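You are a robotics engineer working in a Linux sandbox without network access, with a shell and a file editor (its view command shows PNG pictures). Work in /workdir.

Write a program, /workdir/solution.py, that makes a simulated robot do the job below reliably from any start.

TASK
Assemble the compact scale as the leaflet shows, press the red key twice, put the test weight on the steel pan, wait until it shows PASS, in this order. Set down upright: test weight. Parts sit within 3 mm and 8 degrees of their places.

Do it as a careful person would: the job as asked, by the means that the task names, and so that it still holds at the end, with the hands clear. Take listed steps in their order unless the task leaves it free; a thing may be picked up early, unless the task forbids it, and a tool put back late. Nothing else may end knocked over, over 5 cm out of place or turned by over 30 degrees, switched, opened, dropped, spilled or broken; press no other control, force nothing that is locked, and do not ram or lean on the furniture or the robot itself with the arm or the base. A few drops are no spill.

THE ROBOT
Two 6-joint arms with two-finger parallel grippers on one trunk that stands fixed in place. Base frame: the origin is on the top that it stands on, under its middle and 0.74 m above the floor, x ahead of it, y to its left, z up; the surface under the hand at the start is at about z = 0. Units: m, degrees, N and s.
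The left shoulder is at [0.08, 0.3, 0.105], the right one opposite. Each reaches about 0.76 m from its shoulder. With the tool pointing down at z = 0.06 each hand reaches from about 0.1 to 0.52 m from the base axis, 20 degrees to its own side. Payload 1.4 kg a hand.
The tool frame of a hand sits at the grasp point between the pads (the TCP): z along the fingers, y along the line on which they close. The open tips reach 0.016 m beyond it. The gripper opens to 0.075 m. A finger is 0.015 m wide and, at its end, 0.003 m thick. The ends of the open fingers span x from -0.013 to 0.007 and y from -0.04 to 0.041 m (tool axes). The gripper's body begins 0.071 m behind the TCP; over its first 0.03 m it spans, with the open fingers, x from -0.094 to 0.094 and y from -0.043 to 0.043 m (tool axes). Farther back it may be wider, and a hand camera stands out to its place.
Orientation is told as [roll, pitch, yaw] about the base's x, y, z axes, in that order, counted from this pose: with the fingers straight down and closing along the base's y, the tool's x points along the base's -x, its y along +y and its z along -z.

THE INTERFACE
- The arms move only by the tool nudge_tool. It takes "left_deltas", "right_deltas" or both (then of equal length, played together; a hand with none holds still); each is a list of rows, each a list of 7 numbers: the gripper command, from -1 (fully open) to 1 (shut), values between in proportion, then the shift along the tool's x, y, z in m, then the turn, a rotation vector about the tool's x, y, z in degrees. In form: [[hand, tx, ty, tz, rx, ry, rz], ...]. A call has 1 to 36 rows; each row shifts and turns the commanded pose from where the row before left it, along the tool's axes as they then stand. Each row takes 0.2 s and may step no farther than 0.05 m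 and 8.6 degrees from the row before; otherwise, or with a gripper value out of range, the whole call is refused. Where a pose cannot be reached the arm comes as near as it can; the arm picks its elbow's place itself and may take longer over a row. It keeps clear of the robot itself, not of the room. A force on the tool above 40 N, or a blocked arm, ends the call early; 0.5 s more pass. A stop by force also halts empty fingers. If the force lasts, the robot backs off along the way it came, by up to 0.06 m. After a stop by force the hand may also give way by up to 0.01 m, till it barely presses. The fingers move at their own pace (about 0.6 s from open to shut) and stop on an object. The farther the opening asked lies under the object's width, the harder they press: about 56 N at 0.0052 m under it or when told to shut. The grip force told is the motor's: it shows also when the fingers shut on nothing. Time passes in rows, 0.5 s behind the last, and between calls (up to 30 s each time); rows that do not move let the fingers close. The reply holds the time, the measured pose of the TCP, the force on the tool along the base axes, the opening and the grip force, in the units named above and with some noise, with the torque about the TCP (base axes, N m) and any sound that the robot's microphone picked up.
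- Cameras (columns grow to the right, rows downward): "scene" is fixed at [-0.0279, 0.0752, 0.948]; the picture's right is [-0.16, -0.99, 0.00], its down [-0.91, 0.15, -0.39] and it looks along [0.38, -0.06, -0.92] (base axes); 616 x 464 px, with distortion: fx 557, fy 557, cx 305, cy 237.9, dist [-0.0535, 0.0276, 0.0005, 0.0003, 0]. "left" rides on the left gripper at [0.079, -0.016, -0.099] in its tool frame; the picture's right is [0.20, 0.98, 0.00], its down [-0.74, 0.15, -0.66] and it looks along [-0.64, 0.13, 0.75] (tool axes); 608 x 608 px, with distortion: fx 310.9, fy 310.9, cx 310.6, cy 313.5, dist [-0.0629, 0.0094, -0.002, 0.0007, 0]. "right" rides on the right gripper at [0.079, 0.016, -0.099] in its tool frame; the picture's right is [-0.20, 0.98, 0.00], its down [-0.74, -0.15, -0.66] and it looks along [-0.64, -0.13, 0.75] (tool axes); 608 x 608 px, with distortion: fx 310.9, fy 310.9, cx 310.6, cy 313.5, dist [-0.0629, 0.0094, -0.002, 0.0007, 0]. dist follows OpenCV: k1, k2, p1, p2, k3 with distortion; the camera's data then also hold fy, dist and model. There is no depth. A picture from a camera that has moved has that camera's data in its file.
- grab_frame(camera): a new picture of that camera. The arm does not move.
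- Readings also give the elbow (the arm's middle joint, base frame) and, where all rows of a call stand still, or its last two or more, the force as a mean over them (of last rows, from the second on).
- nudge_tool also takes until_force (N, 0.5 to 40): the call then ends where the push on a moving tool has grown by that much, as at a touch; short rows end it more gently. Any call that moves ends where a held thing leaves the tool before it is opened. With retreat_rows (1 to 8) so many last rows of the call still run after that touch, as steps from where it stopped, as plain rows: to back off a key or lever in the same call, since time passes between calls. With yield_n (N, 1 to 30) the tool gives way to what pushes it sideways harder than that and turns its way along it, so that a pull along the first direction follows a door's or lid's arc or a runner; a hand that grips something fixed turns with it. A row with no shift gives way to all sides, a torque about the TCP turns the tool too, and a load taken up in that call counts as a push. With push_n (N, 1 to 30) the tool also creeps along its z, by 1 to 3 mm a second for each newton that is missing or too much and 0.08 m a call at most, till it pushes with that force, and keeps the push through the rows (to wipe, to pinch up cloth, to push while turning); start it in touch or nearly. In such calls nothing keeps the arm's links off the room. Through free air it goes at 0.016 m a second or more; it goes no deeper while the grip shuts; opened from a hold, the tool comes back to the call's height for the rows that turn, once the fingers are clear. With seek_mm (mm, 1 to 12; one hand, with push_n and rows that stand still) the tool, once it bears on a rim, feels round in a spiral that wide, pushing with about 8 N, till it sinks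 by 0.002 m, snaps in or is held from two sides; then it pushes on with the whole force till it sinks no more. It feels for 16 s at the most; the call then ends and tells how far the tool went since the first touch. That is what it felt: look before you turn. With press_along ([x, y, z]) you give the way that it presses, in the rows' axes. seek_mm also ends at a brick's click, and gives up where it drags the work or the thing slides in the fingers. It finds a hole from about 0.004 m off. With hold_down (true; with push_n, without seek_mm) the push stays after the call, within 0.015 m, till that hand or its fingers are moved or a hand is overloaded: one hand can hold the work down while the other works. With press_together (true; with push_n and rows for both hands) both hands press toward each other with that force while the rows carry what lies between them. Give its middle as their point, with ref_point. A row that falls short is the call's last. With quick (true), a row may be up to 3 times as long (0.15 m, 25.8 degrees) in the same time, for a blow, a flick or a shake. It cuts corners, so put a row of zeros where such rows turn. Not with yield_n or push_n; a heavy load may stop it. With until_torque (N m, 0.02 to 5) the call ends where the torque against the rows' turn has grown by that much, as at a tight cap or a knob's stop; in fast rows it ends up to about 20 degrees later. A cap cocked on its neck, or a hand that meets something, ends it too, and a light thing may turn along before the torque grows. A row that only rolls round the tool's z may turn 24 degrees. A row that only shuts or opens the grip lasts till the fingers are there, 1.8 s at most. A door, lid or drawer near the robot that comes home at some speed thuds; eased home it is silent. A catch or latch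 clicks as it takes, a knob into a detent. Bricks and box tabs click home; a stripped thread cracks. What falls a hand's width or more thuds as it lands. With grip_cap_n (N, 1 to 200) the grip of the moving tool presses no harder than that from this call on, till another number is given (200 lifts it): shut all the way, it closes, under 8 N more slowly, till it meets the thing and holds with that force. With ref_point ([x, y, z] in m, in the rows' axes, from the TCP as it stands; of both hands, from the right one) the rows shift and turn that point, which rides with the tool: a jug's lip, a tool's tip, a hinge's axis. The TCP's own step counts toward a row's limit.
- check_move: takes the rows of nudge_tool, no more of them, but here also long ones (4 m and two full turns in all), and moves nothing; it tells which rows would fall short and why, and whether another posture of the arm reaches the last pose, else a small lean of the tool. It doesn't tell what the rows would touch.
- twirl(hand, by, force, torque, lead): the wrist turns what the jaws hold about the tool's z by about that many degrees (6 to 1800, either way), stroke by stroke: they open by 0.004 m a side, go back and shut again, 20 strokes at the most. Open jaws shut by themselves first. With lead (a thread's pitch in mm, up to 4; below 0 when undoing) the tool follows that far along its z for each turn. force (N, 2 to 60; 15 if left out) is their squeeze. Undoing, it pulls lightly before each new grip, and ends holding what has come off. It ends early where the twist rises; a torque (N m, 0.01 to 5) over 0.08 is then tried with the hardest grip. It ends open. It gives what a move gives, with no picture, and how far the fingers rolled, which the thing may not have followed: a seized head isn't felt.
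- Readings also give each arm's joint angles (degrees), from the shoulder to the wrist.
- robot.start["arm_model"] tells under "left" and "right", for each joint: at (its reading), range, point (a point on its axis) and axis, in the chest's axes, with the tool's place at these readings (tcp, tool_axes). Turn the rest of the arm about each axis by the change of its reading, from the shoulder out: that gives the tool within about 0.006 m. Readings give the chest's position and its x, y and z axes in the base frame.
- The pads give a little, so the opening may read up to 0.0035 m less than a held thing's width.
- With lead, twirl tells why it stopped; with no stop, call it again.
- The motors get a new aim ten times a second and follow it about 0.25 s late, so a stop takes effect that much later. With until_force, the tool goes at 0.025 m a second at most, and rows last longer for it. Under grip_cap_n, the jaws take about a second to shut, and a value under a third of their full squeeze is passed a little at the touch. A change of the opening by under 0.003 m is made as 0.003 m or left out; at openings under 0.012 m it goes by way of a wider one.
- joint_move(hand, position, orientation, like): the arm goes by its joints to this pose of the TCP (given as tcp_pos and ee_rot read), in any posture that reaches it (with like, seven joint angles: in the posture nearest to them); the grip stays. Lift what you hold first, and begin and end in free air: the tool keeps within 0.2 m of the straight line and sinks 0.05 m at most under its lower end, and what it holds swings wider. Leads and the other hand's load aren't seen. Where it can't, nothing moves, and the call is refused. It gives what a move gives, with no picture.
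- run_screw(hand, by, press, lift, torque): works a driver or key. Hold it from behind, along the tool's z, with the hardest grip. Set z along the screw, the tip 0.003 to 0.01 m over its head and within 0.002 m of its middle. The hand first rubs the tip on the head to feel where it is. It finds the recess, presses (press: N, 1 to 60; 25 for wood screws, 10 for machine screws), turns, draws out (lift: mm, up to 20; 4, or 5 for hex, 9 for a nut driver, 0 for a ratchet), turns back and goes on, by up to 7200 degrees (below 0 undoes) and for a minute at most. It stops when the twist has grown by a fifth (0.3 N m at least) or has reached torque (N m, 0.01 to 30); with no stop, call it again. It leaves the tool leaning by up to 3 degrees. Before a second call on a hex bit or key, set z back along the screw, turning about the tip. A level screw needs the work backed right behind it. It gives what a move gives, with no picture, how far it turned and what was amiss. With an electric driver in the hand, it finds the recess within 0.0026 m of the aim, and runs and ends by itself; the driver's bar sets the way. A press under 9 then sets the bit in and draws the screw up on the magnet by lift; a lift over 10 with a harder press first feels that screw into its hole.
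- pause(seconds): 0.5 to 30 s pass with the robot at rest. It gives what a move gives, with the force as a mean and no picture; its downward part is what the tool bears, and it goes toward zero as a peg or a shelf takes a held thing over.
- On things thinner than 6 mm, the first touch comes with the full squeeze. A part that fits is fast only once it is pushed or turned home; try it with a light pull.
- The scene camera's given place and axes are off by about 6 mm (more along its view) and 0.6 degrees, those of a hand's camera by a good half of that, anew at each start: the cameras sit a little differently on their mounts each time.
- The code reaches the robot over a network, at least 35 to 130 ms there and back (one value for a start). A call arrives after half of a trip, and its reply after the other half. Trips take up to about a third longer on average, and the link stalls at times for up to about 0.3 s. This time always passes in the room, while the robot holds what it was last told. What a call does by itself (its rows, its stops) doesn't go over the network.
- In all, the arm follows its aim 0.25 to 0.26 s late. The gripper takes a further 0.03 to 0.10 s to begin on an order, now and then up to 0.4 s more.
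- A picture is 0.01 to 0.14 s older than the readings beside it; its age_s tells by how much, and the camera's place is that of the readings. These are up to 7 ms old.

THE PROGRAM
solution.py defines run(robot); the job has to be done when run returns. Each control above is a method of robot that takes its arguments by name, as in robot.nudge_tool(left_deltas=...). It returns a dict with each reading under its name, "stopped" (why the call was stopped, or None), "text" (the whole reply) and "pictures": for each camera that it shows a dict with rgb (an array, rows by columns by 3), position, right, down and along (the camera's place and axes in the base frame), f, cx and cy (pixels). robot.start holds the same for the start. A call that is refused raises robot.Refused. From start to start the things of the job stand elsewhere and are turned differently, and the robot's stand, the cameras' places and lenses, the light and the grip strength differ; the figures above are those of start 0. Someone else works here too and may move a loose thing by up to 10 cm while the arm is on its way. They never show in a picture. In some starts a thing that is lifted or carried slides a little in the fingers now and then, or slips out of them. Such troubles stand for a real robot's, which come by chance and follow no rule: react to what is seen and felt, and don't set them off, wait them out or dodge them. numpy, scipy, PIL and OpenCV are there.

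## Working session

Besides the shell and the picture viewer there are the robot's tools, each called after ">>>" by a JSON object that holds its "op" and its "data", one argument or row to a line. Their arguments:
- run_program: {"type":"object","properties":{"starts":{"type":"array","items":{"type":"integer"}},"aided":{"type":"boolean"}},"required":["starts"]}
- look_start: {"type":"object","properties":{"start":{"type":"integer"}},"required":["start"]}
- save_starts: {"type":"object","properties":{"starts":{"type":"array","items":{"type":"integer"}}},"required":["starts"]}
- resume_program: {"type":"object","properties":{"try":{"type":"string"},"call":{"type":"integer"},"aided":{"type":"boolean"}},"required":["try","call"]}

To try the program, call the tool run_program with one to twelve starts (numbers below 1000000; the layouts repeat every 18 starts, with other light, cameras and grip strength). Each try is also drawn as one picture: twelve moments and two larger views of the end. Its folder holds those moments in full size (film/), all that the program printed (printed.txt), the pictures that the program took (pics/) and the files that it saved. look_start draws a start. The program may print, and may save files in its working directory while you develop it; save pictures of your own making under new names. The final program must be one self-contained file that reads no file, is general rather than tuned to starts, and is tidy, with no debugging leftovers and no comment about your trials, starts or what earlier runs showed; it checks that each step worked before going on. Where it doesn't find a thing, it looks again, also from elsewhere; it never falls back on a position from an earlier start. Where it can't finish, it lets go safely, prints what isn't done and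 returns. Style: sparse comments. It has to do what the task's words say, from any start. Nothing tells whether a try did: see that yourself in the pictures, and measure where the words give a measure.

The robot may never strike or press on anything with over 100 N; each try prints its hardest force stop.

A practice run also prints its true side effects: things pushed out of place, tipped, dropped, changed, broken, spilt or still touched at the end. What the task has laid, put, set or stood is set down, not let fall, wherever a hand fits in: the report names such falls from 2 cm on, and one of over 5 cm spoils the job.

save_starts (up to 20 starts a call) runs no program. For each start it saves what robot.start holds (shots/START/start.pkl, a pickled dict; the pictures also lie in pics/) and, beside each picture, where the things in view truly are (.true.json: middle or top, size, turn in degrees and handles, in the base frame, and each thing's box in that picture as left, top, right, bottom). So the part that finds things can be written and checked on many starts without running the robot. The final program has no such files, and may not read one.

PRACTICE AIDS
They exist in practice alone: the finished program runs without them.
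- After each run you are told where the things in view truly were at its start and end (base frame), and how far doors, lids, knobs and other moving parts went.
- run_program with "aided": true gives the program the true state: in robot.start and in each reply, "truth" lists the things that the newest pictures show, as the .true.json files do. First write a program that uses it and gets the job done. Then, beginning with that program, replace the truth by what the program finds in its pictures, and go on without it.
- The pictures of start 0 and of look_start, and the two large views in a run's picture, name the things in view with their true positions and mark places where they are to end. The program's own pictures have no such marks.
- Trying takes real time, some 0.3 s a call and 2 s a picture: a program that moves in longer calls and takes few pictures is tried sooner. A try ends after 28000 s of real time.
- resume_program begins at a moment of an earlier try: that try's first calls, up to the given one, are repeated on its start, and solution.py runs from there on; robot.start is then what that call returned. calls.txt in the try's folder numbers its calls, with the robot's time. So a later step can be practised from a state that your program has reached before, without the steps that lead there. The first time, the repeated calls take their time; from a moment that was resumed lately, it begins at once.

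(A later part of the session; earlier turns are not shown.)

```bash
cd /workdir && grep -l GRIP runs/*/log.txt | while read f; do echo $f; grep GRIP $f; done; for d in runs/02[2-9]*; do echo "$(basename $d): $(awk '/ PLAN /{s=($0~/dust seal/)} s&&/ shut /{printf "shut %s f %s | ", $4,$6} s&&/ held /{printf "%s ", $6} s&&/ASTRAY/{printf "AST "} s&&/DONE/{printf "DONE "} s&&/ aside /{printf "aside "}' $d/log.txt)"; done
```

```text
runs/021_start9/log.txt
c66 v17 GRIP 28.30 40 28.10 0.20 28.10 28.10 0.40 28.00
c72 v18 GRIP 28.30 200 28.10 0.80 28.10 28.10 0.50 29.00
c78 v19 GRIP 27.50 200 27.40 0.80 27.40 27.40 0.20 28.00
c84 v20 GRIP 26.50 200 26.60 1.00 26.60 26.60 1.30 29.00
c90 v21 GRIP 25 200 25.10 1.80 25.10 25.10 1.50 29.00
c96 v22 GRIP 0 1 28.10 1.30 23.90 23.90 2.10 29.00
c102 v23 GRIP 0 1.50 28.50 1.50 28.50 28.50 2.20 29.00
c108 v24 GRIP 0 2 22.80 3.10 22.80 22.80 4.00 28.00
c114 v25 GRIP 26 1 28.10 1.00 25.80 26.20 1.50 27.00
c120 v26 GRIP 26 2 25.10 0.00 25.10 25.10 0.10 14.00
022_start0: 
022_start3: shut 28.80 f 11.50 | 0.75 0.82 0.72 shut 28.80 f 21.90 | 0.92 0.91 0.75 DONE 
023_start0: shut 28.50 f 15.40 | 0.89 0.73 0.79 0.65 DONE 
023_start1: 
023_start5: 
023_start6: 
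024_start1: shut 27.30 f 0.40 | AST shut 27.30 f 1.00 | AST shut 27.60 f 1.00 | AST shut 26.10 f 1.30 | AST shut 27.00 f 1.20 | AST shut 27.30 f 0.90 | AST shut 27.00 f 0.40 | AST shut 27.30 f 2.10 | in row AST 
024_start4: 
024_start5: shut 27.00 f 0.80 | AST shut 27.30 f 0.40 | AST shut 28.70 f 20.90 | 0.95 0.81 0.72 0.70 0.82 0.55 0.52 DONE 
024_start6: 
025_start1: 
025_start10: AST shut 27.30 f 1.70 | 0.67 0.53 0.57 0.68 0.65 0.84 0.77 0.73 0.75 0.73 0.77 0.73 0.77 0.77 0.77 0.73 0.75 0.74 0.93 aside shut 27.30 f 1.30 | 0.70 0.37 0.40 0.06 0.02 0.02 0.02 0.00 aside AST 
025_start4: shut 27.10 f 0.80 | 0.54 0.53 0.52 0.62 0.61 DONE 
025_start6: 
025_start7: shut 27.80 f 0.90 | 0.74 0.58 0.57 0.55 0.53 DONE 
025_start8: shut 27.90 f 1.30 | 0.61 0.59 0.59 0.57 0.56 0.70 0.60 0.55 DONE 
026_start11: shut 27.60 f 0.50 | 0.78 0.63 0.70 0.57 0.52 DONE 
026_start12: 
026_start13: shut 27.20 f 0.60 | 0.66 0.65 0.69 0.77 0.68 DONE 
026_start14: shut 28.80 f 39.20 | 0.82 0.89 0.86 0.70 0.71 DONE 
026_start2: shut 27.40 f 1.50 | 0.91 0.06 0.02 0.04 0.06 0.00 aside AST shut 27.00 f 1.40 | 0.47 0.52 0.72 0.56 DONE 
026_start9: shut 25.80 f 1.60 | 0.44 0.43 0.73 0.60 DONE 
027_start12: 
028_start12: shut 27.60 f 0.80 | 0.61 0.82 0.81 0.76 0.72 DONE 
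028_start15: 
028_start16: shut 27.30 f 1.10 | 0.65 0.56 0.62 0.69 0.72 DONE 
028_start17: shut 27.90 f 10.90 | 0.59 0.60 0.61 0.70 0.66 DONE 
029_start1: shut 25.20 f 2.10 | 0.01 0.00 0.00 0.00 0.00 0.03 aside shut 26.10 f 2.20 | 0.41 0.43 0.58 0.59 DONE 
029_start10: shut 27.60 f 0.90 | 0.56 0.85 0.72 0.66 DONE 
029_start21: shut 28.60 f 16.90 | 0.88 0.93 0.73 0.68 DONE 
029_start23: shut 27.30 f 1.10 | 0.54 0.74 0.65 0.60 DONE 
029_start4: shut 27.10 f 0.70 | 0.71 0.68 0.62 0.64 0.71 DONE 
029_start6: shut 27.20 f 0.90 | 0.66 0.52 0.41 0.28 0.66 0.61 0.63 0.29 0.65 0.29 0.52 0.23 0.60 0.59 0.58 0.22 0.56 0.18 0.61 aside shut 27.20 f 0.20 | 0.81 0.00 0.00 0.00 0.00 0.00 aside AST AST shut 27.70 f 0.90 | 0.69 0.00 0.00 0.00 0.00 0.00 aside AST 
029_start8: shut 27.00 f 1.60 | 0.55 0.63 0.73 0.77 DONE 
029_start9: shut 25.50 f 1.40 | 0.63 0.49 0.52 0.66 0.67 DONE 
```

```bash
cd /workdir && sed -n '143,235p' runs/029_start6/log.txt | grep -v align | cut -c1-170; cat dev/sv.py
```

```text
c304 v79 PLAN dust seal right 0.83 False 30.00 14.00 [-5.9 1.1 47.8] [0.0 -0.1 -1.0]
c310 v80 hover True 0.93 113 [-0.1 -0.3 -0.1] [-0.1 0.2 -0.7]
c311 v80 down [0.1 -0.1 0.2 -1.3 0.1 -0.4]
c312 v80 shut 27.20 30.00 0.90
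c315 v82 held True 0.95 0.66 64 [0.3 0.2 0.0 0.3 0.1 -0.4] 27.20 err[-0.1 0.4 -0.6] tilt 0
c321 v83 held True 0.94 0.52 50 [0.2 0.0 0.0 0.5 0.2 -0.5] 27.20 err[-0.7 1.0 -1.1] tilt 1
c321 v83 off [-0.7 -1.0 -0.4] [-0.3 -0.0 0.0]
c323 v84   wide 0.41 0.24
c323 v84 held True 0.91 0.41 41 [0.0 1.9 0.0 -0.1 0.2 0.6] 28.70 err[-0.6 0.4 0.0] tilt 6
c323 v84 within 6.50 [2.4 -0.6 3.7] [1.3 1.4 -0.0] [0.2 1.1 2.9] 
c324 v84 push 2 [1.4 -1.5 3.2] [1.2 1.6 -0.0] [-0.1 2.3 2.9] 
c326 v85   wide 0.28 0.28
c326 v85 held True 0.91 0.28 28 [0.0 0.6 -0.0 -0.0 -0.0 -1.2] 28.70 err[0.2 -0.0 -1.3] tilt 7
c326 v85 within 4.00 [2.2 -0.8 3.2] [1.5 1.3 -0.0] [0.2 1.1 2.0] 
c329 v86 held True 0.95 0.66 65 [-0.1 2.6 -0.1 0.0 0.2 0.5] 28.70 err[-0.1 0.3 0.3] tilt 5
c329 v86 off [1.9 -0.7 -1.0] [0.6 0.8 -0.0]
c332 v87 held True 0.93 0.61 61 [-0.1 2.5 -0.1 0.1 0.2 0.6] 28.70 err[-0.5 0.1 0.7] tilt 5
c332 v87 off [0.5 2.1 0.4] [0.1 -0.1 -0.0]
c335 v88 held True 0.94 0.63 62 [-0.1 2.8 -0.1 0.0 0.2 0.7] 28.70 err[-0.6 0.6 0.4] tilt 4
c335 v88 off [0.4 0.6 -0.9] [0.0 0.3 -0.0]
c337 v89   wide 0.29 0.30
c337 v89 held True 0.93 0.29 28 [-0.0 1.8 0.0 -0.1 0.1 -0.1] 28.70 err[-0.2 0.1 -0.7] tilt 4
c337 v89 within 6.50 [1.7 0.4 3.7] [0.3 -0.3 -0.0] [-0.1 0.1 2.6] 
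c340 v90 held True 0.94 0.65 63 [-0.2 2.8 -0.1 0.0 0.2 0.8] 28.70 err[0.1 0.5 -0.1] tilt 4
c340 v90 off [1.1 -0.3 -2.4] [-0.0 0.0 0.0]
c342 v91   wide 0.29 0.32
c342 v91 held True 0.92 0.29 28 [0.1 0.6 0.0 0.1 -0.0 -1.5] 28.70 err[0.5 -0.5 -2.0] tilt 6
c342 v91 within 6.50 [1.3 0.1 3.0] [0.1 -0.1 -0.0] [0.0 1.1 3.1] 
c346 v92 held True 0.94 0.52 49 [-0.1 1.7 -0.1 0.1 0.2 1.1] 28.70 err[0.1 0.2 1.0] tilt 6
c346 v92 off [1.1 1.0 -0.3] [-0.5 -1.0 0.0]
c348 v93   wide 0.23 0.24
c348 v93 held True 0.92 0.23 22 [0.0 0.8 0.0 -0.0 0.0 -0.5] 28.70 err[-0.4 0.1 -1.1] tilt 7
c348 v93 within 6.50 [0.3 -0.8 2.1] [0.3 -0.1 -0.0] [0.6 0.3 1.4] 
c353 v94 held True 0.94 0.60 58 [-0.1 1.8 -0.0 0.0 0.2 1.1] 28.70 err[-0.8 0.3 0.7] tilt 7
c353 v94 off [2.0 -0.7 -0.8] [0.1 0.3 -0.0]
c356 v95 held True 0.95 0.59 57 [-0.0 1.8 -0.0 0.0 0.2 1.0] 28.70 err[-0.0 0.1 0.1] tilt 6
c356 v95 off [1.8 -0.9 -0.4] [0.0 -0.1 0.0]
c359 v96 held True 0.95 0.58 56 [-0.1 2.0 -0.0 0.1 0.1 1.1] 28.70 err[-0.7 0.7 0.8] tilt 7
c359 v96 off [0.1 0.7 1.4] [0.4 0.0 -0.0]
c361 v97   wide 0.22 0.28
c361 v97 held True 0.93 0.22 21 [-0.0 1.5 0.0 -0.1 0.1 0.5] 28.70 err[0.0 -0.1 -0.4] tilt 6
c361 v97 within 6.50 [0.6 0.0 3.9] [-0.1 -0.0 0.0] [-0.4 0.8 1.7] 
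c364 v98 held True 0.94 0.56 55 [-0.1 2.2 -0.1 0.0 0.2 1.1] 28.70 err[-0.3 0.4 0.4] tilt 6
c364 v98 off [0.9 -0.6 -0.9] [0.2 0.2 -0.0]
c366 v99   wide 0.18 0.23
c366 v99 held True 0.91 0.18 17 [0.0 1.3 -0.0 -0.1 -0.1 0.4] 28.70 err[-0.0 0.0 0.0] tilt 6
c366 v99 within 6.50 [1.1 0.3 1.4] [0.4 0.0 -0.0] [-0.7 0.7 2.5] 
c370 v100 held True 0.95 0.61 60 [-0.1 1.1 -0.0 -0.0 0.2 -0.6] 28.60 err[-0.4 -0.9 1.1] tilt 9
c373 v100 aside [-30.8 -90.3 13.2]
c381 v102 inspect dust seal 0.89 216 [0.9 1.7 0.2] err[0.2 0.4 -0.5] tilt 0
c381 v102 inspect steel pan 1.00 231 [0.2 -0.3 0.1] err[0.4 -0.4 -0.4] tilt 0
c381 v102 inspect test weight 0.67 137 [-0.4 1.4 3.0] err[-0.5 0.8 1.3] tilt 0
c381 v102 PLAN dust seal right 0.83 False 30.00 14.00 [-4.4 0.2 48.0] [0.0 0.0 -1.0]
c387 v103 hover True 0.94 112 [-0.1 -0.5 -0.0] [0.3 -1.9 -0.7]
c388 v103 down [-0.1 -0.0 0.2 1.0 0.2 -0.0]
c389 v103 shut 27.20 30.00 0.20
c392 v105 held True 0.95 0.81 69 [0.0 0.1 0.0 0.1 -0.1 -2.2] 27.30 err[0.1 -0.4 0.3] tilt 0
c396 v106   wide 0.00 0.00
c396 v106 held True 0.96 0.00 0 [-0.0 0.1 -0.0 0.0 -0.0 0.3] 27.20 err[1.2 26.5 27.3] tilt 0
c396 v106 off [-0.9 1.6 0.5] [0.1 0.1 -0.0]
c399 v107   wide 0.00 0.00
c399 v107 held True 0.96 0.00 0 [-0.0 0.0 0.0 0.0 0.0 0.2] 27.20 err[4.3 25.8 26.9] tilt 0
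c399 v107 off [2.2 0.8 0.2] [0.3 -0.3 0.0]
c402 v108   wide 0.00 0.00
c402 v108 held True 0.96 0.00 0 [0.0 0.0 -0.0 -0.0 0.0 -0.0] 27.20 err[3.3 24.0 25.2] tilt 0
c402 v108 off [1.2 -1.0 -1.3] [0.0 -0.1 0.0]
c405 v109   wide 0.00 0.01
c405 v109 held True 0.96 0.00 0 [0.0 -0.0 0.0 -0.0 0.0 -0.0] 27.20 err[4.7 25.9 27.1] tilt 0
c405 v109 off [2.5 0.9 0.7] [-0.0 -0.0 0.0]
c408 v110   wide 0.00 0.00
c408 v110 held True 0.89 0.00 0 [0.0 -0.0 -0.0 -0.0 -0.0 -0.2] 27.20 err[4.9 -79.8 -3.4] tilt 0
from dv import *
import sys
KK={k.name:k for k in (BATTERY,COVER,LEVEL,SEAL,GUARD,SUPPORT,PAN,WEIGHT)}
def show(run,idx,half=110,size=400,cols=4,gamma=.8):
    D=pickle.load(open(glob.glob(f'/workdir/runs/{run}*/log.pkl')[0],'rb')); ims=[]
    for i in idx:
        v=unpackv(D['V'][i]); tool=v.pose@inv(v.camera)
        if hasattr(v,'mark'): k=KK[v.mark[0]]; c=move(v.mark[1],k.middle); uv=v.edges(k.shape,v.mark[1]).pixels
        else: c=move(tool,[0,0,.03]); uv=np.vstack([np.zeros((0,2))]+[v.edges(KK[n].shape,M,5).pixels for n,M in v.parts])
        im=crop(v,c,half,size,gamma,uv); cv2.putText(im,str(i),(3,14),0,.5,(255,255,0)); ims.append(im)
    save(ims,cols)
if __name__=='__main__':
    o=dict(a.split('=') for a in sys.argv[2:] if '=' in a)
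    show(sys.argv[1],[int(a) for a in sys.argv[2:] if '=' not in a],**{k:float(v) if k=='gamma' else int(v) for k,v in o.items()})
```

```bash
cd /workdir/dev && python3 sv.py 029_start6 82 83 84 85 86 89 105 106 half=70 size=380 cols=4
```

```text
(no output)
```

View /workdir/v/a.png

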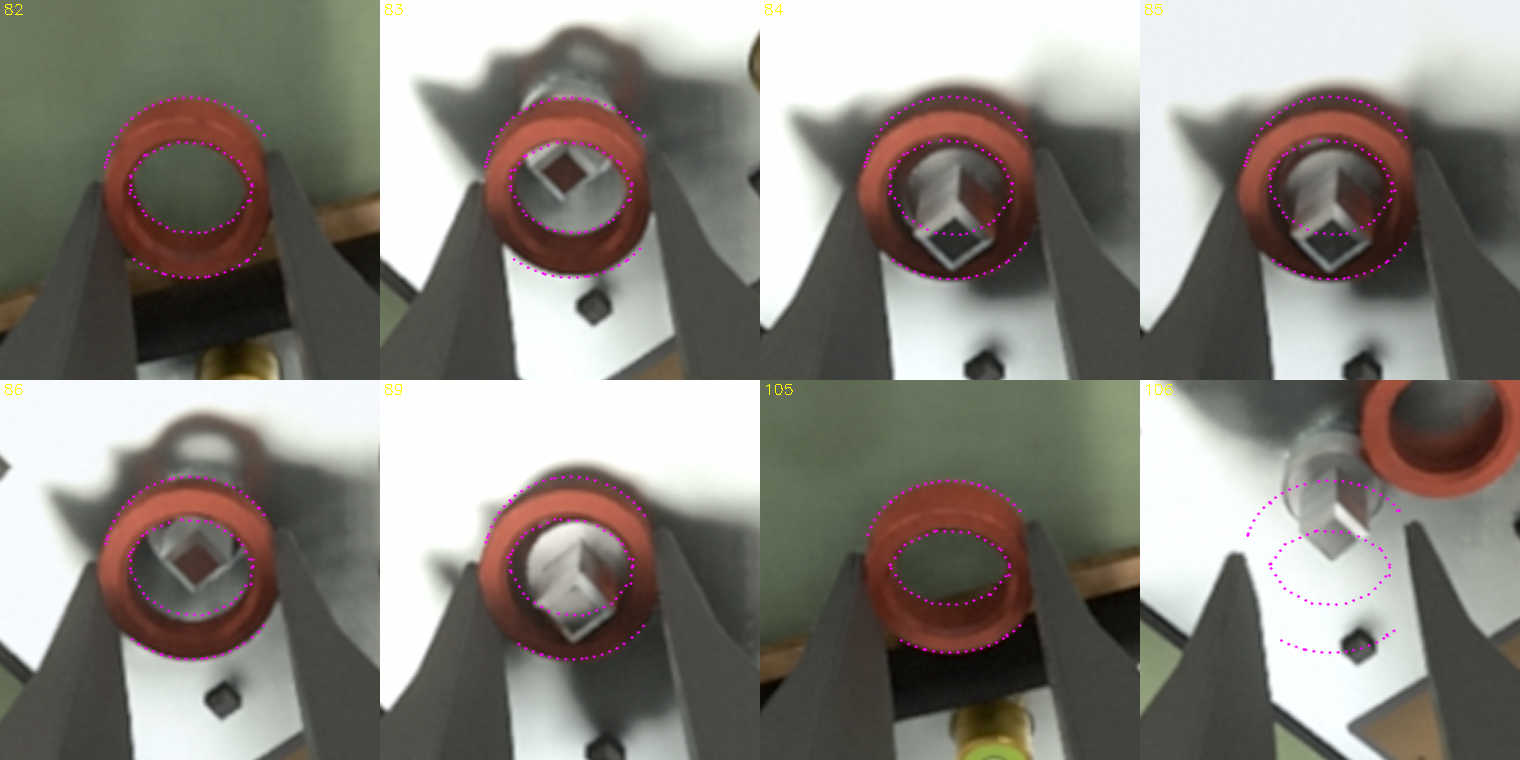

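```bash
cd /workdir/dev && sed -n '129,137p' ../runs/029_start1/log.txt | cut -c1-150; grep -h " held " ../runs/029_start6/log.txt | head -14 | cut -c1-120;  python3 sv.py 029_start1 67 68 69 77 78 79 80 81 half=80 size=380 cols=4
```

```text
c251 v66 PLAN dust seal left 0.83 False 30.00 14.00 [-3.5 0.0 48.0] [-0.0 -0.0 -1.0]
c256 v66    align [0.5 -0.2 0.1] [0.2 0.1 -0.2]
c257 v67 hover True 0.89 111 [-0.1 -0.0 -0.4] [0.3 -0.2 -0.2]
c258 v67    align [0.5 0.0 0.1] [0.3 0.1 -0.0]
c258 v67 down [0.1 0.3 0.0 0.1 0.5 -0.1]
c259 v67 shut 25.20 30.00 2.10
c262 v69   wide 0.01 0.02
c262 v69 held True 0.85 0.01 1 [-0.0 0.1 0.0 -0.0 0.1 -0.4] 26.40 err[-0.1 -0.2 23.2] tilt 0
c265 v69    align [-0.4 0.6 -2.3] [0.3 0.3 -0.0]
c83 v24 held True 0.99 0.82 36 [-0.0 -0.2 -0.0 -0.1 0.0 0.8] 12.70 err[-0.5 -0.1 0.9] tilt 15
c89 v25 held True 0.88 0.75 33 [-0.0 -0.1 -0.1 0.0 -0.1 0.7] 12.70 err[-0.5 0.1 0.9] tilt 7
c92 v26 held True 0.87 0.86 37 [-0.0 -0.1 -0.1 -0.0 -0.1 0.8] 12.70 err[0.1 -0.4 0.9] tilt 7
c94 v27 held True 0.88 0.71 29 [-0.0 -0.3 -0.1 0.1 0.0 0.9] 12.70 err[0.0 -0.2 0.9] tilt 6
c158 v44 held True 0.85 0.88 49 [0.0 -0.2 0.0 -0.1 0.0 0.1] 13.00 err[-0.7 0.3 1.5] tilt 26
c161 v45 held True 0.75 0.87 48 [0.0 -0.1 0.0 -0.1 0.1 0.2] 13.00 err[-0.0 1.1 1.8] tilt 24
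c183 v50 held True 0.94 0.88 42 [0.0 -0.0 -0.0 -0.0 0.1 -0.0] 12.90 err[0.8 0.5 0.9] tilt 25
c187 v51 held True 0.95 0.69 33 [-0.0 0.3 -0.0 0.1 0.1 -0.0] 12.90 err[-0.1 0.1 0.3] tilt 18
c189 v52 held True 0.93 0.89 42 [-0.0 -0.0 0.1 -0.0 -0.1 -0.0] 12.90 err[0.1 -0.3 0.5] tilt 18
c213 v57 held True 0.77 0.90 112 [-0.1 -0.1 -0.1 -0.1 0.1 0.0] 62.40 err[1.6 1.4 -0.2] tilt 0
c217 v58 held True 0.95 0.63 79 [-0.0 0.4 -0.1 -0.2 0.1 -0.1] 62.40 err[-0.5 -0.1 0.8] tilt 1
c219 v59 held True 0.86 0.91 113 [-0.1 -0.1 -0.1 -0.1 0.1 0.1] 62.40 err[0.3 0.1 1.0] tilt 0
c247 v64 held True 0.78 0.86 24 [-0.0 0.1 -0.0 0.2 -0.0 0.2] 14.60 err[-0.1 0.0 0.1] tilt 90
c250 v65 held True 0.94 0.79 22 [-0.0 -0.1 0.0 0.1 -0.1 -0.2] 14.60 err[-0.6 0.5 -0.3] tilt 22
```

View /workdir/v/a.png

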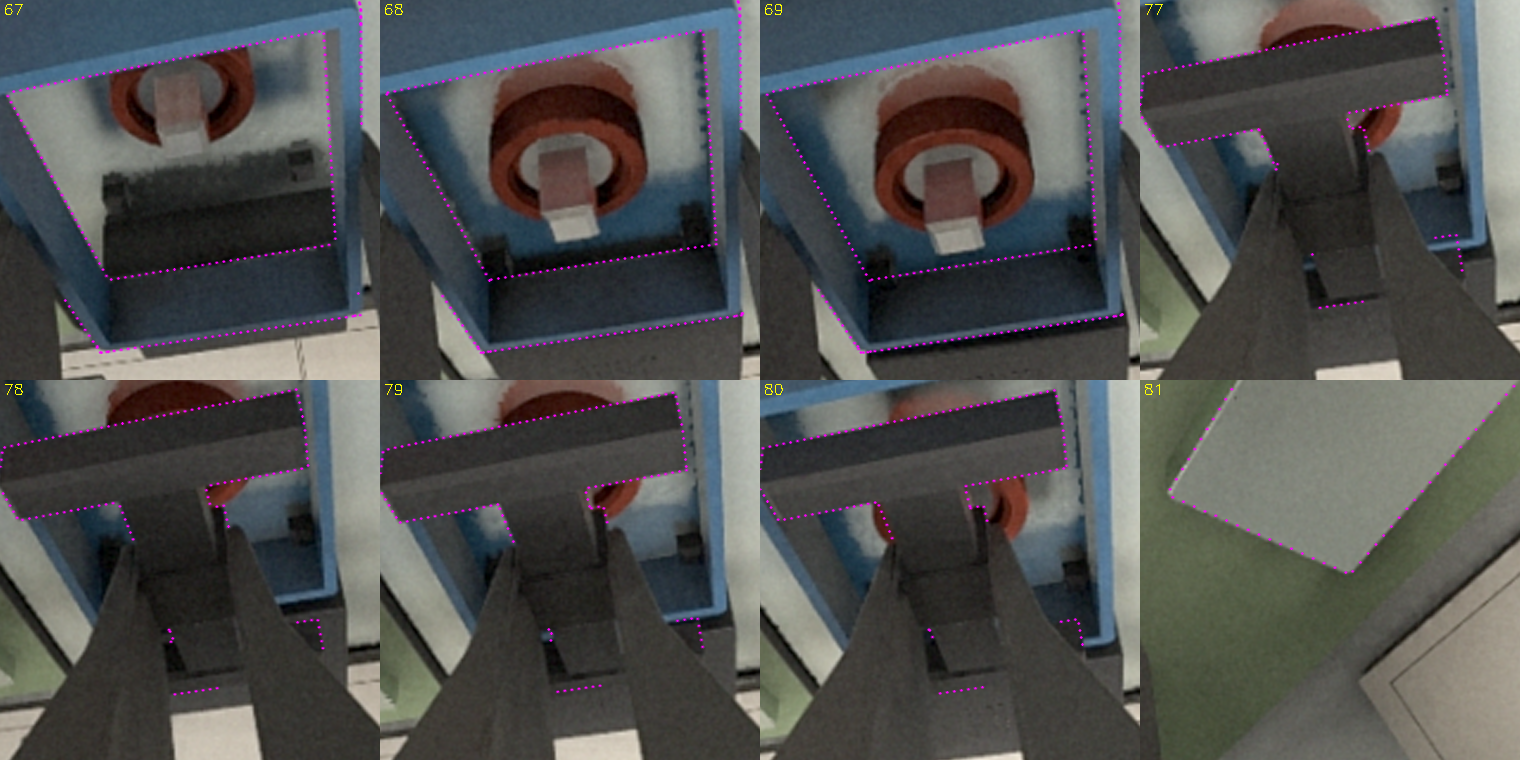

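```bash
cd /workdir/dev && sed -i "s#glob.glob(f'/workdir/runs/{run}\*/log.pkl')\[0\]#sorted(glob.glob(f'/workdir/runs/{run}*/log.pkl'),key=len)[0]#" sv.py && python3 sv.py 029_start1 67 68 69 77 78 79 80 81 half=80 size=380 cols=4
```

```text
(no output)
```

View /workdir/v/a.png

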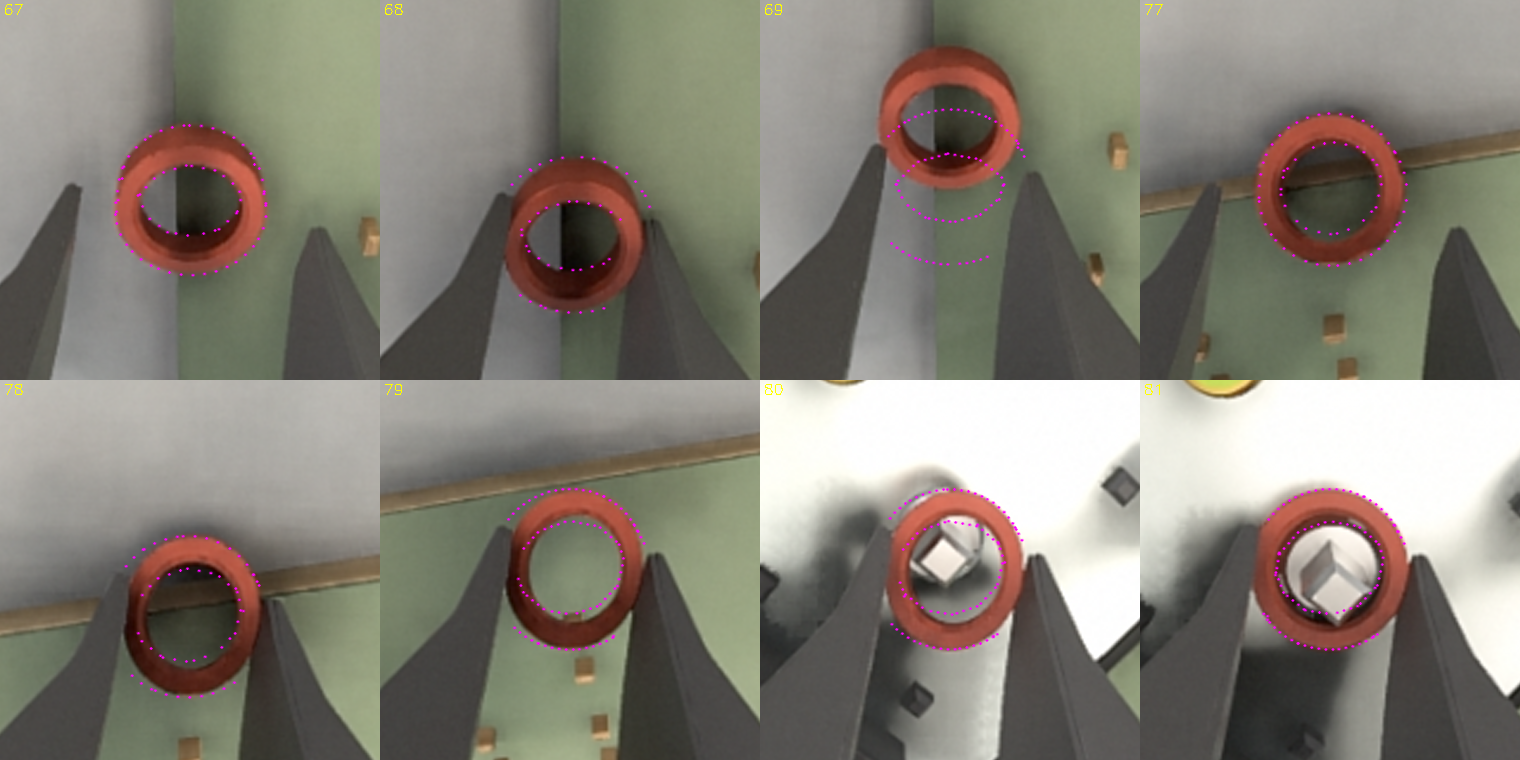

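```bash
cd /workdir && head -c 600 runs/029_start1/calls.txt; echo; sed -n '258,263p' runs/029_start1/calls.txt | cut -c1-220; for d in runs/02[2-9]*; do awk -v d=$(basename $d) '/ PLAN /{s=($0~/dust seal/); if(s){p=$12" "$13" "$14" "$15" "$16" "$17}} s&&/ down /{dn=$0} s&&/ shut /{print d, $1, $4, $6, "|", dn, "|", p}' $d/log.txt; done
```

```text
1 1.5 s check_move
2 4.5 s nudge_tool
3 4.6 s grab_frame
4 4.9 s check_move
5 8.5 s nudge_tool
6 8.5 s grab_frame
7 8.9 s check_move
8 16.7 s nudge_tool
9 16.8 s grab_frame
10 17.1 s check_move
11 21.1 s nudge_tool
12 21.1 s grab_frame
13 21.4 s check_move
14 25.9 s nudge_tool
15 25.9 s grab_frame
16 26.2 s check_move
17 28.6 s nudge_tool
18 28.7 s grab_frame
19 28.9 s check_move
20 31.6 s nudge_tool
21 31.6 s grab_frame
22 31.9 s check_move
23 34.5 s nudge_tool
24 34.6 s grab_frame
25 34.9 s check_move
26 37.0 s nudge_tool
27 37.1 s grab_frame
28 37.4 s check_move
29 39.4 s nudge_tool
30 39.4
258 378.3 s nudge_tool
259 379.5 s nudge_tool
260 379.6 s grab_frame
261 381.7 s nudge_tool
262 381.7 s grab_frame
263 382.2 s check_move
022_start3 c227 28.80 11.50 | c226 v55 down [-0.2 -0.2 -0.0 -1.2 0.4 -1.2] | 30.0] [0.0 -0.0 -1.0]  
022_start3 c260 28.80 21.90 | c258 v63 down [0.3 0.2 -0.1 -0.6 -0.7 0.7] | 30.0] [0.1 0.1 -1.0]  
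023_start0 c294 28.50 15.40 | c293 v76 down [-0.1 0.3 -0.3 0.4 0.4 0.6] | 30.0] [-0.1 0.1 -1.0]  
024_start1 c303 27.30 0.40 | c302 v81 down [0.1 0.2 -0.1 -1.1 -1.0 -0.1] | 30.0] [-0.0 -0.0 -1.0]  
024_start1 c354 27.30 1.00 | c353 v95 down [-0.0 0.2 0.1 0.8 0.6 0.4] | 30.0] [-0.1 0.1 -1.0]  
024_start1 c405 27.60 1.00 | c404 v109 down [0.1 -0.5 -0.2 -0.4 0.0 -0.8] | 30.0] [-0.1 0.1 -1.0]  
024_start1 c456 26.10 1.30 | c455 v123 down [-0.2 0.4 0.2 0.3 -0.3 -0.0] | 30.0] [-0.1 0.1 -1.0]  
024_start1 c507 27.00 1.20 | c506 v137 down [-0.1 -0.0 -0.1 -0.1 -0.2 0.1] | 30.0] [-0.1 0.1 -1.0]  
024_start1 c558 27.30 0.90 | c557 v151 down [-0.1 -0.0 0.2 0.4 0.2 0.1] | 30.0] [-0.1 0.0 -1.0]  
024_start1 c609 27.00 0.40 | c608 v165 down [-0.0 0.1 -0.1 0.8 1.4 -0.6] | 30.0] [-0.1 0.0 -1.0]  
024_start1 c660 27.30 2.10 | c659 v179 down [-0.0 0.5 0.2 1.3 0.4 0.2] | 30.0] [0.0 -0.0 -1.0]  
024_start5 c262 27.00 0.80 | c261 v62 down [0.1 0.0 -0.1 1.2 -0.3 1.0] | 30.0] [0.1 0.1 -1.0]  
024_start5 c314 27.30 0.40 | c312 v76 down [0.3 0.2 0.4 0.7 -0.5 -0.1] | 30.0] [0.3 0.0 -1.0]  
024_start5 c366 28.70 20.90 | c364 v90 down [-0.1 0.0 0.1 -0.5 0.5 1.0] | 30.0] [-0.1 0.1 -1.0]  
025_start10 c261 27.30 1.70 | c260 v67 down [0.1 -0.1 0.1 -0.5 -0.3 -0.2] | 30.0] [-0.2 -0.3 -0.9]  
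025_start10 c335 27.30 1.30 | c334 v90 down [0.0 -0.1 -0.1 -0.0 0.0 0.7] | 30.0] [0.0 0.0 -1.0]  
025_start4 c270 27.10 0.80 | c269 v72 down [-0.1 0.3 0.2 0.4 0.5 -0.0] | 30.0] [-0.1 -0.1 -1.0]  
025_start7 c237 27.80 0.90 | c236 v58 down [-0.1 -0.0 -0.1 -0.3 0.6 -0.5] | 30.0] [-0.1 -0.2 -1.0]  
025_start8 c258 27.90 1.30 | c257 v67 down [0.1 0.0 0.0 1.1 1.4 0.6] | 30.0] [0.0 -0.0 -1.0]  
026_start11 c271 27.60 0.50 | c270 v74 down [-0.0 0.1 -0.1 0.3 0.5 0.4] | 30.0] [-0.1 0.1 -1.0]  
026_start13 c211 27.20 0.60 | c210 v54 down [-0.2 0.1 -0.3 0.8 0.1 0.4] | 30.0] [0.3 -0.0 -1.0]  
026_start14 c289 28.80 39.20 | c287 v74 down [0.3 -0.2 -0.1 0.4 -1.0 -1.2] | 30.0] [-0.1 0.1 -1.0]  
026_start2 c324 27.40 1.50 | c323 v87 down [-0.0 0.2 -0.2 0.6 -0.3 -0.7] | 30.0] [-0.1 -0.1 -1.0]  
026_start2 c414 27.00 1.40 | c413 v111 down [0.1 -0.1 -0.3 -0.5 0.6 -0.1] | 30.0] [0.1 0.0 -1.0]  
026_start9 c223 25.80 1.60 | c222 v58 down [-0.1 0.1 -0.3 -0.1 0.8 -0.2] | 30.0] [0.0 0.0 -1.0]  
028_start12 c374 27.60 0.80 | c373 v100 down [-0.0 0.2 0.1 -0.3 -0.7 -0.6] | 6.8 45.8] [0.1 -0.0 -1.0] 
028_start16 c330 27.30 1.10 | c329 v88 down [-0.2 0.1 -0.1 -0.2 -0.6 0.5] | 0.0 48.0] [0.0 0.0 -1.0] 
028_start17 c385 27.90 10.90 | c384 v102 down [0.0 0.3 0.0 -0.8 -0.5 -0.5] | 1.6 47.8] [-0.1 0.0 -1.0] 
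029_start1 c259 25.20 2.10 | c258 v67 down [0.1 0.3 0.0 0.1 0.5 -0.1] | 0.0 48.0] [-0.0 -0.0 -1.0] 
029_start1 c297 26.10 2.20 | c296 v77 down [0.0 0.0 -0.3 0.9 0.5 0.2] | 2.0 47.4] [0.1 -0.0 -1.0] 
029_start10 c202 27.60 0.90 | c201 v53 down [-0.1 0.4 -0.0 0.2 -0.1 0.3] | 6.8 45.8] [-0.0 -0.3 -1.0] 
029_start21 c326 28.60 16.90 | c325 v83 down [0.2 0.2 0.1 0.8 -0.6 0.5] | 0.0 48.0] [-0.0 -0.0 -1.0] 
029_start23 c234 27.30 1.10 | c233 v59 down [0.3 0.0 -0.2 0.5 0.4 -0.4] | 2.8 47.4] [0.1 0.1 -1.0] 
029_start4 c246 27.10 0.70 | c245 v64 down [0.0 -0.1 -0.1 -0.4 -0.4 0.1] | 2.8 47.4] [0.2 -0.1 -1.0] 
029_start6 c312 27.20 0.90 | c311 v80 down [0.1 -0.1 0.2 -1.3 0.1 -0.4] | 1.1 47.8] [0.0 -0.1 -1.0] 
029_start6 c389 27.20 0.20 | c388 v103 down [-0.1 -0.0 0.2 1.0 0.2 -0.0] | 0.2 48.0] [0.0 0.0 -1.0] 
029_start6 c532 27.70 0.90 | c531 v143 down [-0.3 -0.2 -0.1 -0.4 0.4 -0.3] | 0.0 48.0] [0.0 0.0 -1.0] 
029_start8 c258 27.00 1.60 | c257 v68 down [0.1 0.2 -0.4 0.6 -0.5 1.2] | -3.5 45.8] [0.0 -0.1 -1.0] 
029_start9 c233 25.50 1.40 | c232 v62 down [0.3 0.1 0.0 -0.6 -0.4 -0.3] | 1.1 47.8] [-0.1 -0.1 -1.0] 
```

```bash
cd /workdir/dev && python3 sv.py 021_start9 17 21 22 23 24 25 26 half=70 size=380 cols=4
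```

```text
(no output)
```

View /workdir/v/a.png

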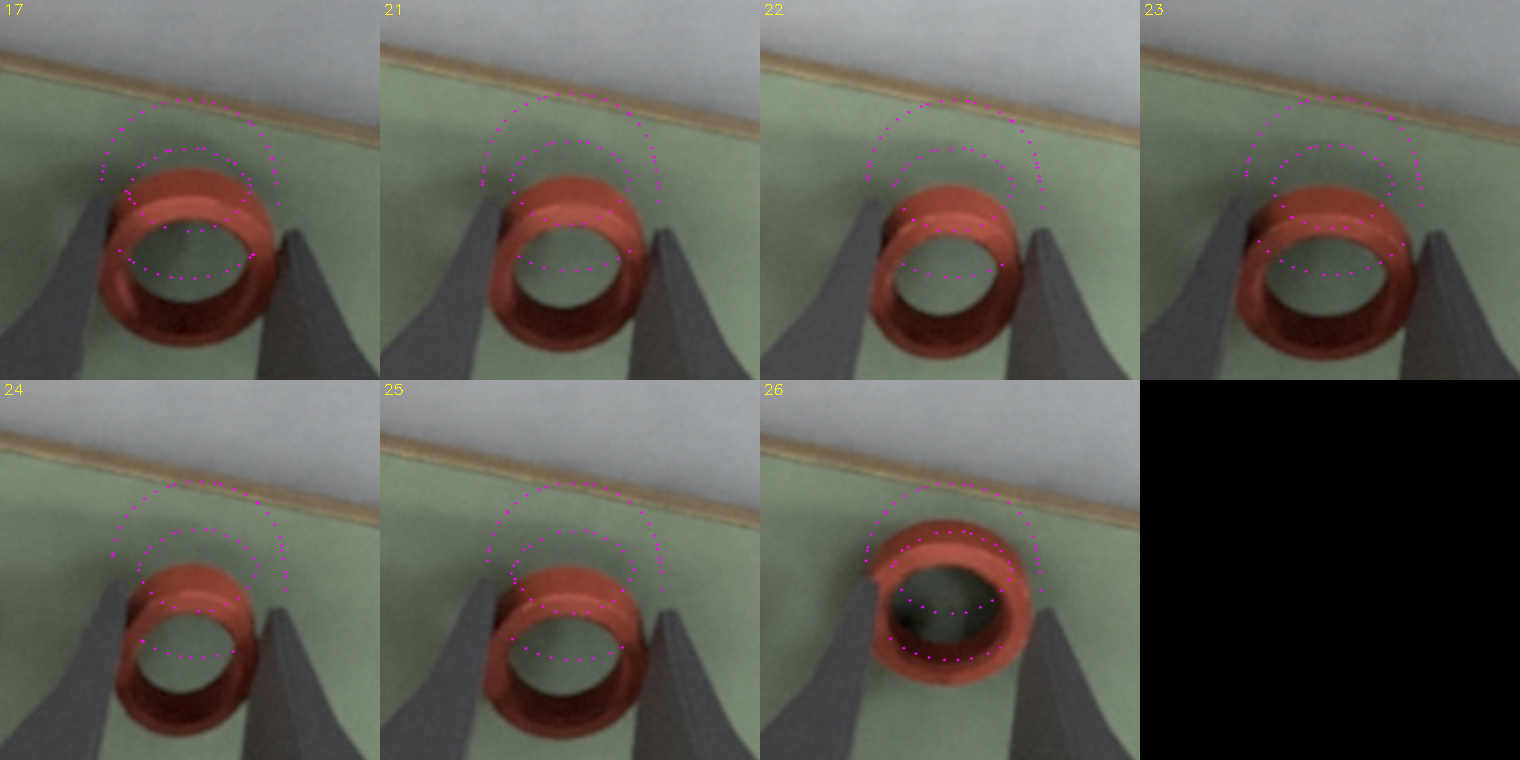

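```bash
cd /workdir && sed -n '236,300p' runs/029_start6/log.txt | grep -v -E "align|wide|off " | cut -c1-150; cat dev/rs4.py | head -40
```

```text
c411 v110 aside [-2.0 -106.0 9.0]
c419 v112 inspect pan guard 0.89 242 [1.8 -1.0 -1.6] err[1.7 -1.5 -0.3] tilt 0
c419 v112 inspect dust seal 0.00 0 [-0.4 1.0 0.0] err[3.6 -80.0 -20.7] tilt 0
c419 v112 ASTRAY the dust seal is not where it was
c453 v122 found pan guard 0.94 err[0.1 -0.4 1.0] tilt 0
c453 v122 found pan support 0.89 err[-0.0 0.3 1.4] tilt 11
c453 v122 found steel pan 0.97 err[0.3 0.0 -0.6] tilt 0
c453 v122 found test weight 0.75 err[-0.0 -0.5 -2.0] tilt 0
c453 v122 flat dust seal None None
c465 v126 search [-2.0 -106.0 30.0] 4
c465 v126 found dust seal 0.66 err[0.7 0.0 -0.8] tilt 0
c465 v126 ASTRAY there is no way to take the dust seal
c499 v136 found pan guard 0.95 err[0.1 -0.4 1.0] tilt 0
c499 v136 found pan support 0.89 err[-0.0 0.3 1.4] tilt 11
c499 v136 found steel pan 0.97 err[0.3 0.0 -0.5] tilt 0
c499 v136 found test weight 0.74 err[0.0 -0.5 -2.1] tilt 0
c499 v136 flat dust seal None None
c511 v140 search [-2.0 -106.0 30.0] 4
c511 v140 found dust seal 0.67 err[0.6 -0.0 -0.7] tilt 0
c519 v142 inspect steel pan 1.00 82 [-0.9 0.6 1.1] err[-0.6 0.6 0.6] tilt 0
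c519 v142 inspect test weight 0.58 98 [0.1 -1.2 1.1] err[0.2 -1.7 -1.0] tilt 0
c519 v142 inspect dust seal 0.70 179 [0.1 -0.2 0.0] err[0.7 -0.3 -0.6] tilt 0
c519 v142 PLAN dust seal left 1.53 False 30.00 14.00 [-3.5 0.0 48.0] [0.0 0.0 -1.0]
c525 v143 hover True 0.67 84 [-0.6 -0.2 0.4] [-1.4 0.4 1.0]
c531 v143 down [-0.3 -0.2 -0.1 -0.4 0.4 -0.3]
c532 v143 shut 27.70 30.00 0.90
c535 v145 held True 0.96 0.69 65 [-0.3 0.5 0.0 0.4 0.3 -0.4] 27.60 err[-0.4 -0.5 0.0] tilt 0
c541 v146 held True 0.98 0.00 0 [0.0 0.1 0.0 0.0 0.1 -0.0] 27.40 err[26.0 -9.9 12.4] tilt 90
c546 v147 held True 0.97 0.00 0 [0.0 0.0 -0.0 -0.0 -0.0 -0.0] 27.40 err[24.9 -10.8 15.8] tilt 90
c549 v148 held True 0.98 0.00 0 [0.0 0.0 0.0 0.0 0.0 0.1] 27.40 err[25.3 -9.3 12.4] tilt 90
c552 v149 held True 0.98 0.00 0 [-0.0 0.1 -0.0 -0.0 -0.0 -0.0] 27.40 err[25.2 -9.7 12.5] tilt 90
c555 v150 held True 0.86 0.00 0 [-0.0 0.1 0.0 -0.0 0.1 -0.1] 27.40 err[48.3 98.1 -13.4] tilt 90
c558 v150 aside [16.0 110.0 9.0]
c566 v152 inspect dust seal 0.00 0 [0.6 -1.5 -0.2] err[46.6 97.5 -30.9] tilt 90
c566 v152 ASTRAY the dust seal is not where it was
c598 v162 found pan guard 0.93 err[0.1 -0.4 0.9] tilt 0
c598 v162 found pan support 0.89 err[-0.1 0.4 1.6] tilt 11
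c598 v162 found steel pan 0.99 err[0.3 0.0 -0.5] tilt 0
c598 v162 found test weight 0.76 err[-0.0 -0.5 -1.7] tilt 0
c598 v162 flat dust seal None None
c612 v166 search [16.0 110.0 30.0] 4
c612 v166 found dust seal None None
c643 v175 flat dust seal None None
c657 v179 search [-60.0 -0.0 30.0] 4
from rs import *
def why(run,i,kind):
    D=pickle.load(open(f'/workdir/runs/{run}/log.pkl','rb')); i%=len(D['V'])
    job,arm,part,v=state(run,i)
    for a in job.arms: a.fix=np.eye(4)
    return job,D
if __name__=='__main__':
    job,D=why('028_start15',-1,COVER); V=[unpackv(d) for d in D['V'][77:81]]
    T=job.terrain(); T0=Terrain([PLANK,*job.clutter,*job.solids()])
    r=detect_fallen(COVER,V,T0,np.array([.075,.035,.03])); M=r.pose; print(r.score,M.round(2))
    for arm in job.arms:
        tools=M@COVER.twins[:,None]@COVER.grasps; tilt=np.arccos(-tools[...,2,2])/DEG; st=strain(arm,tools)+strain(arm,shift(.035*Z)@tools)
        for t,g in np.argwhere(tilt<66):
            print(arm.side,t,g,COVER.widths[g],'tilt',tilt[t,g].round(),'close',tools[t,g,2,1].round(2),'strain',st[t,g].round(1),[(TT.gaps(tools[t,g][None],skin(COVER.widths[g]+.006,arm.side))[0]/MM).round().tolist() for TT in (T,T0)]) if np.isfinite(st[t,g]) else 0
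```

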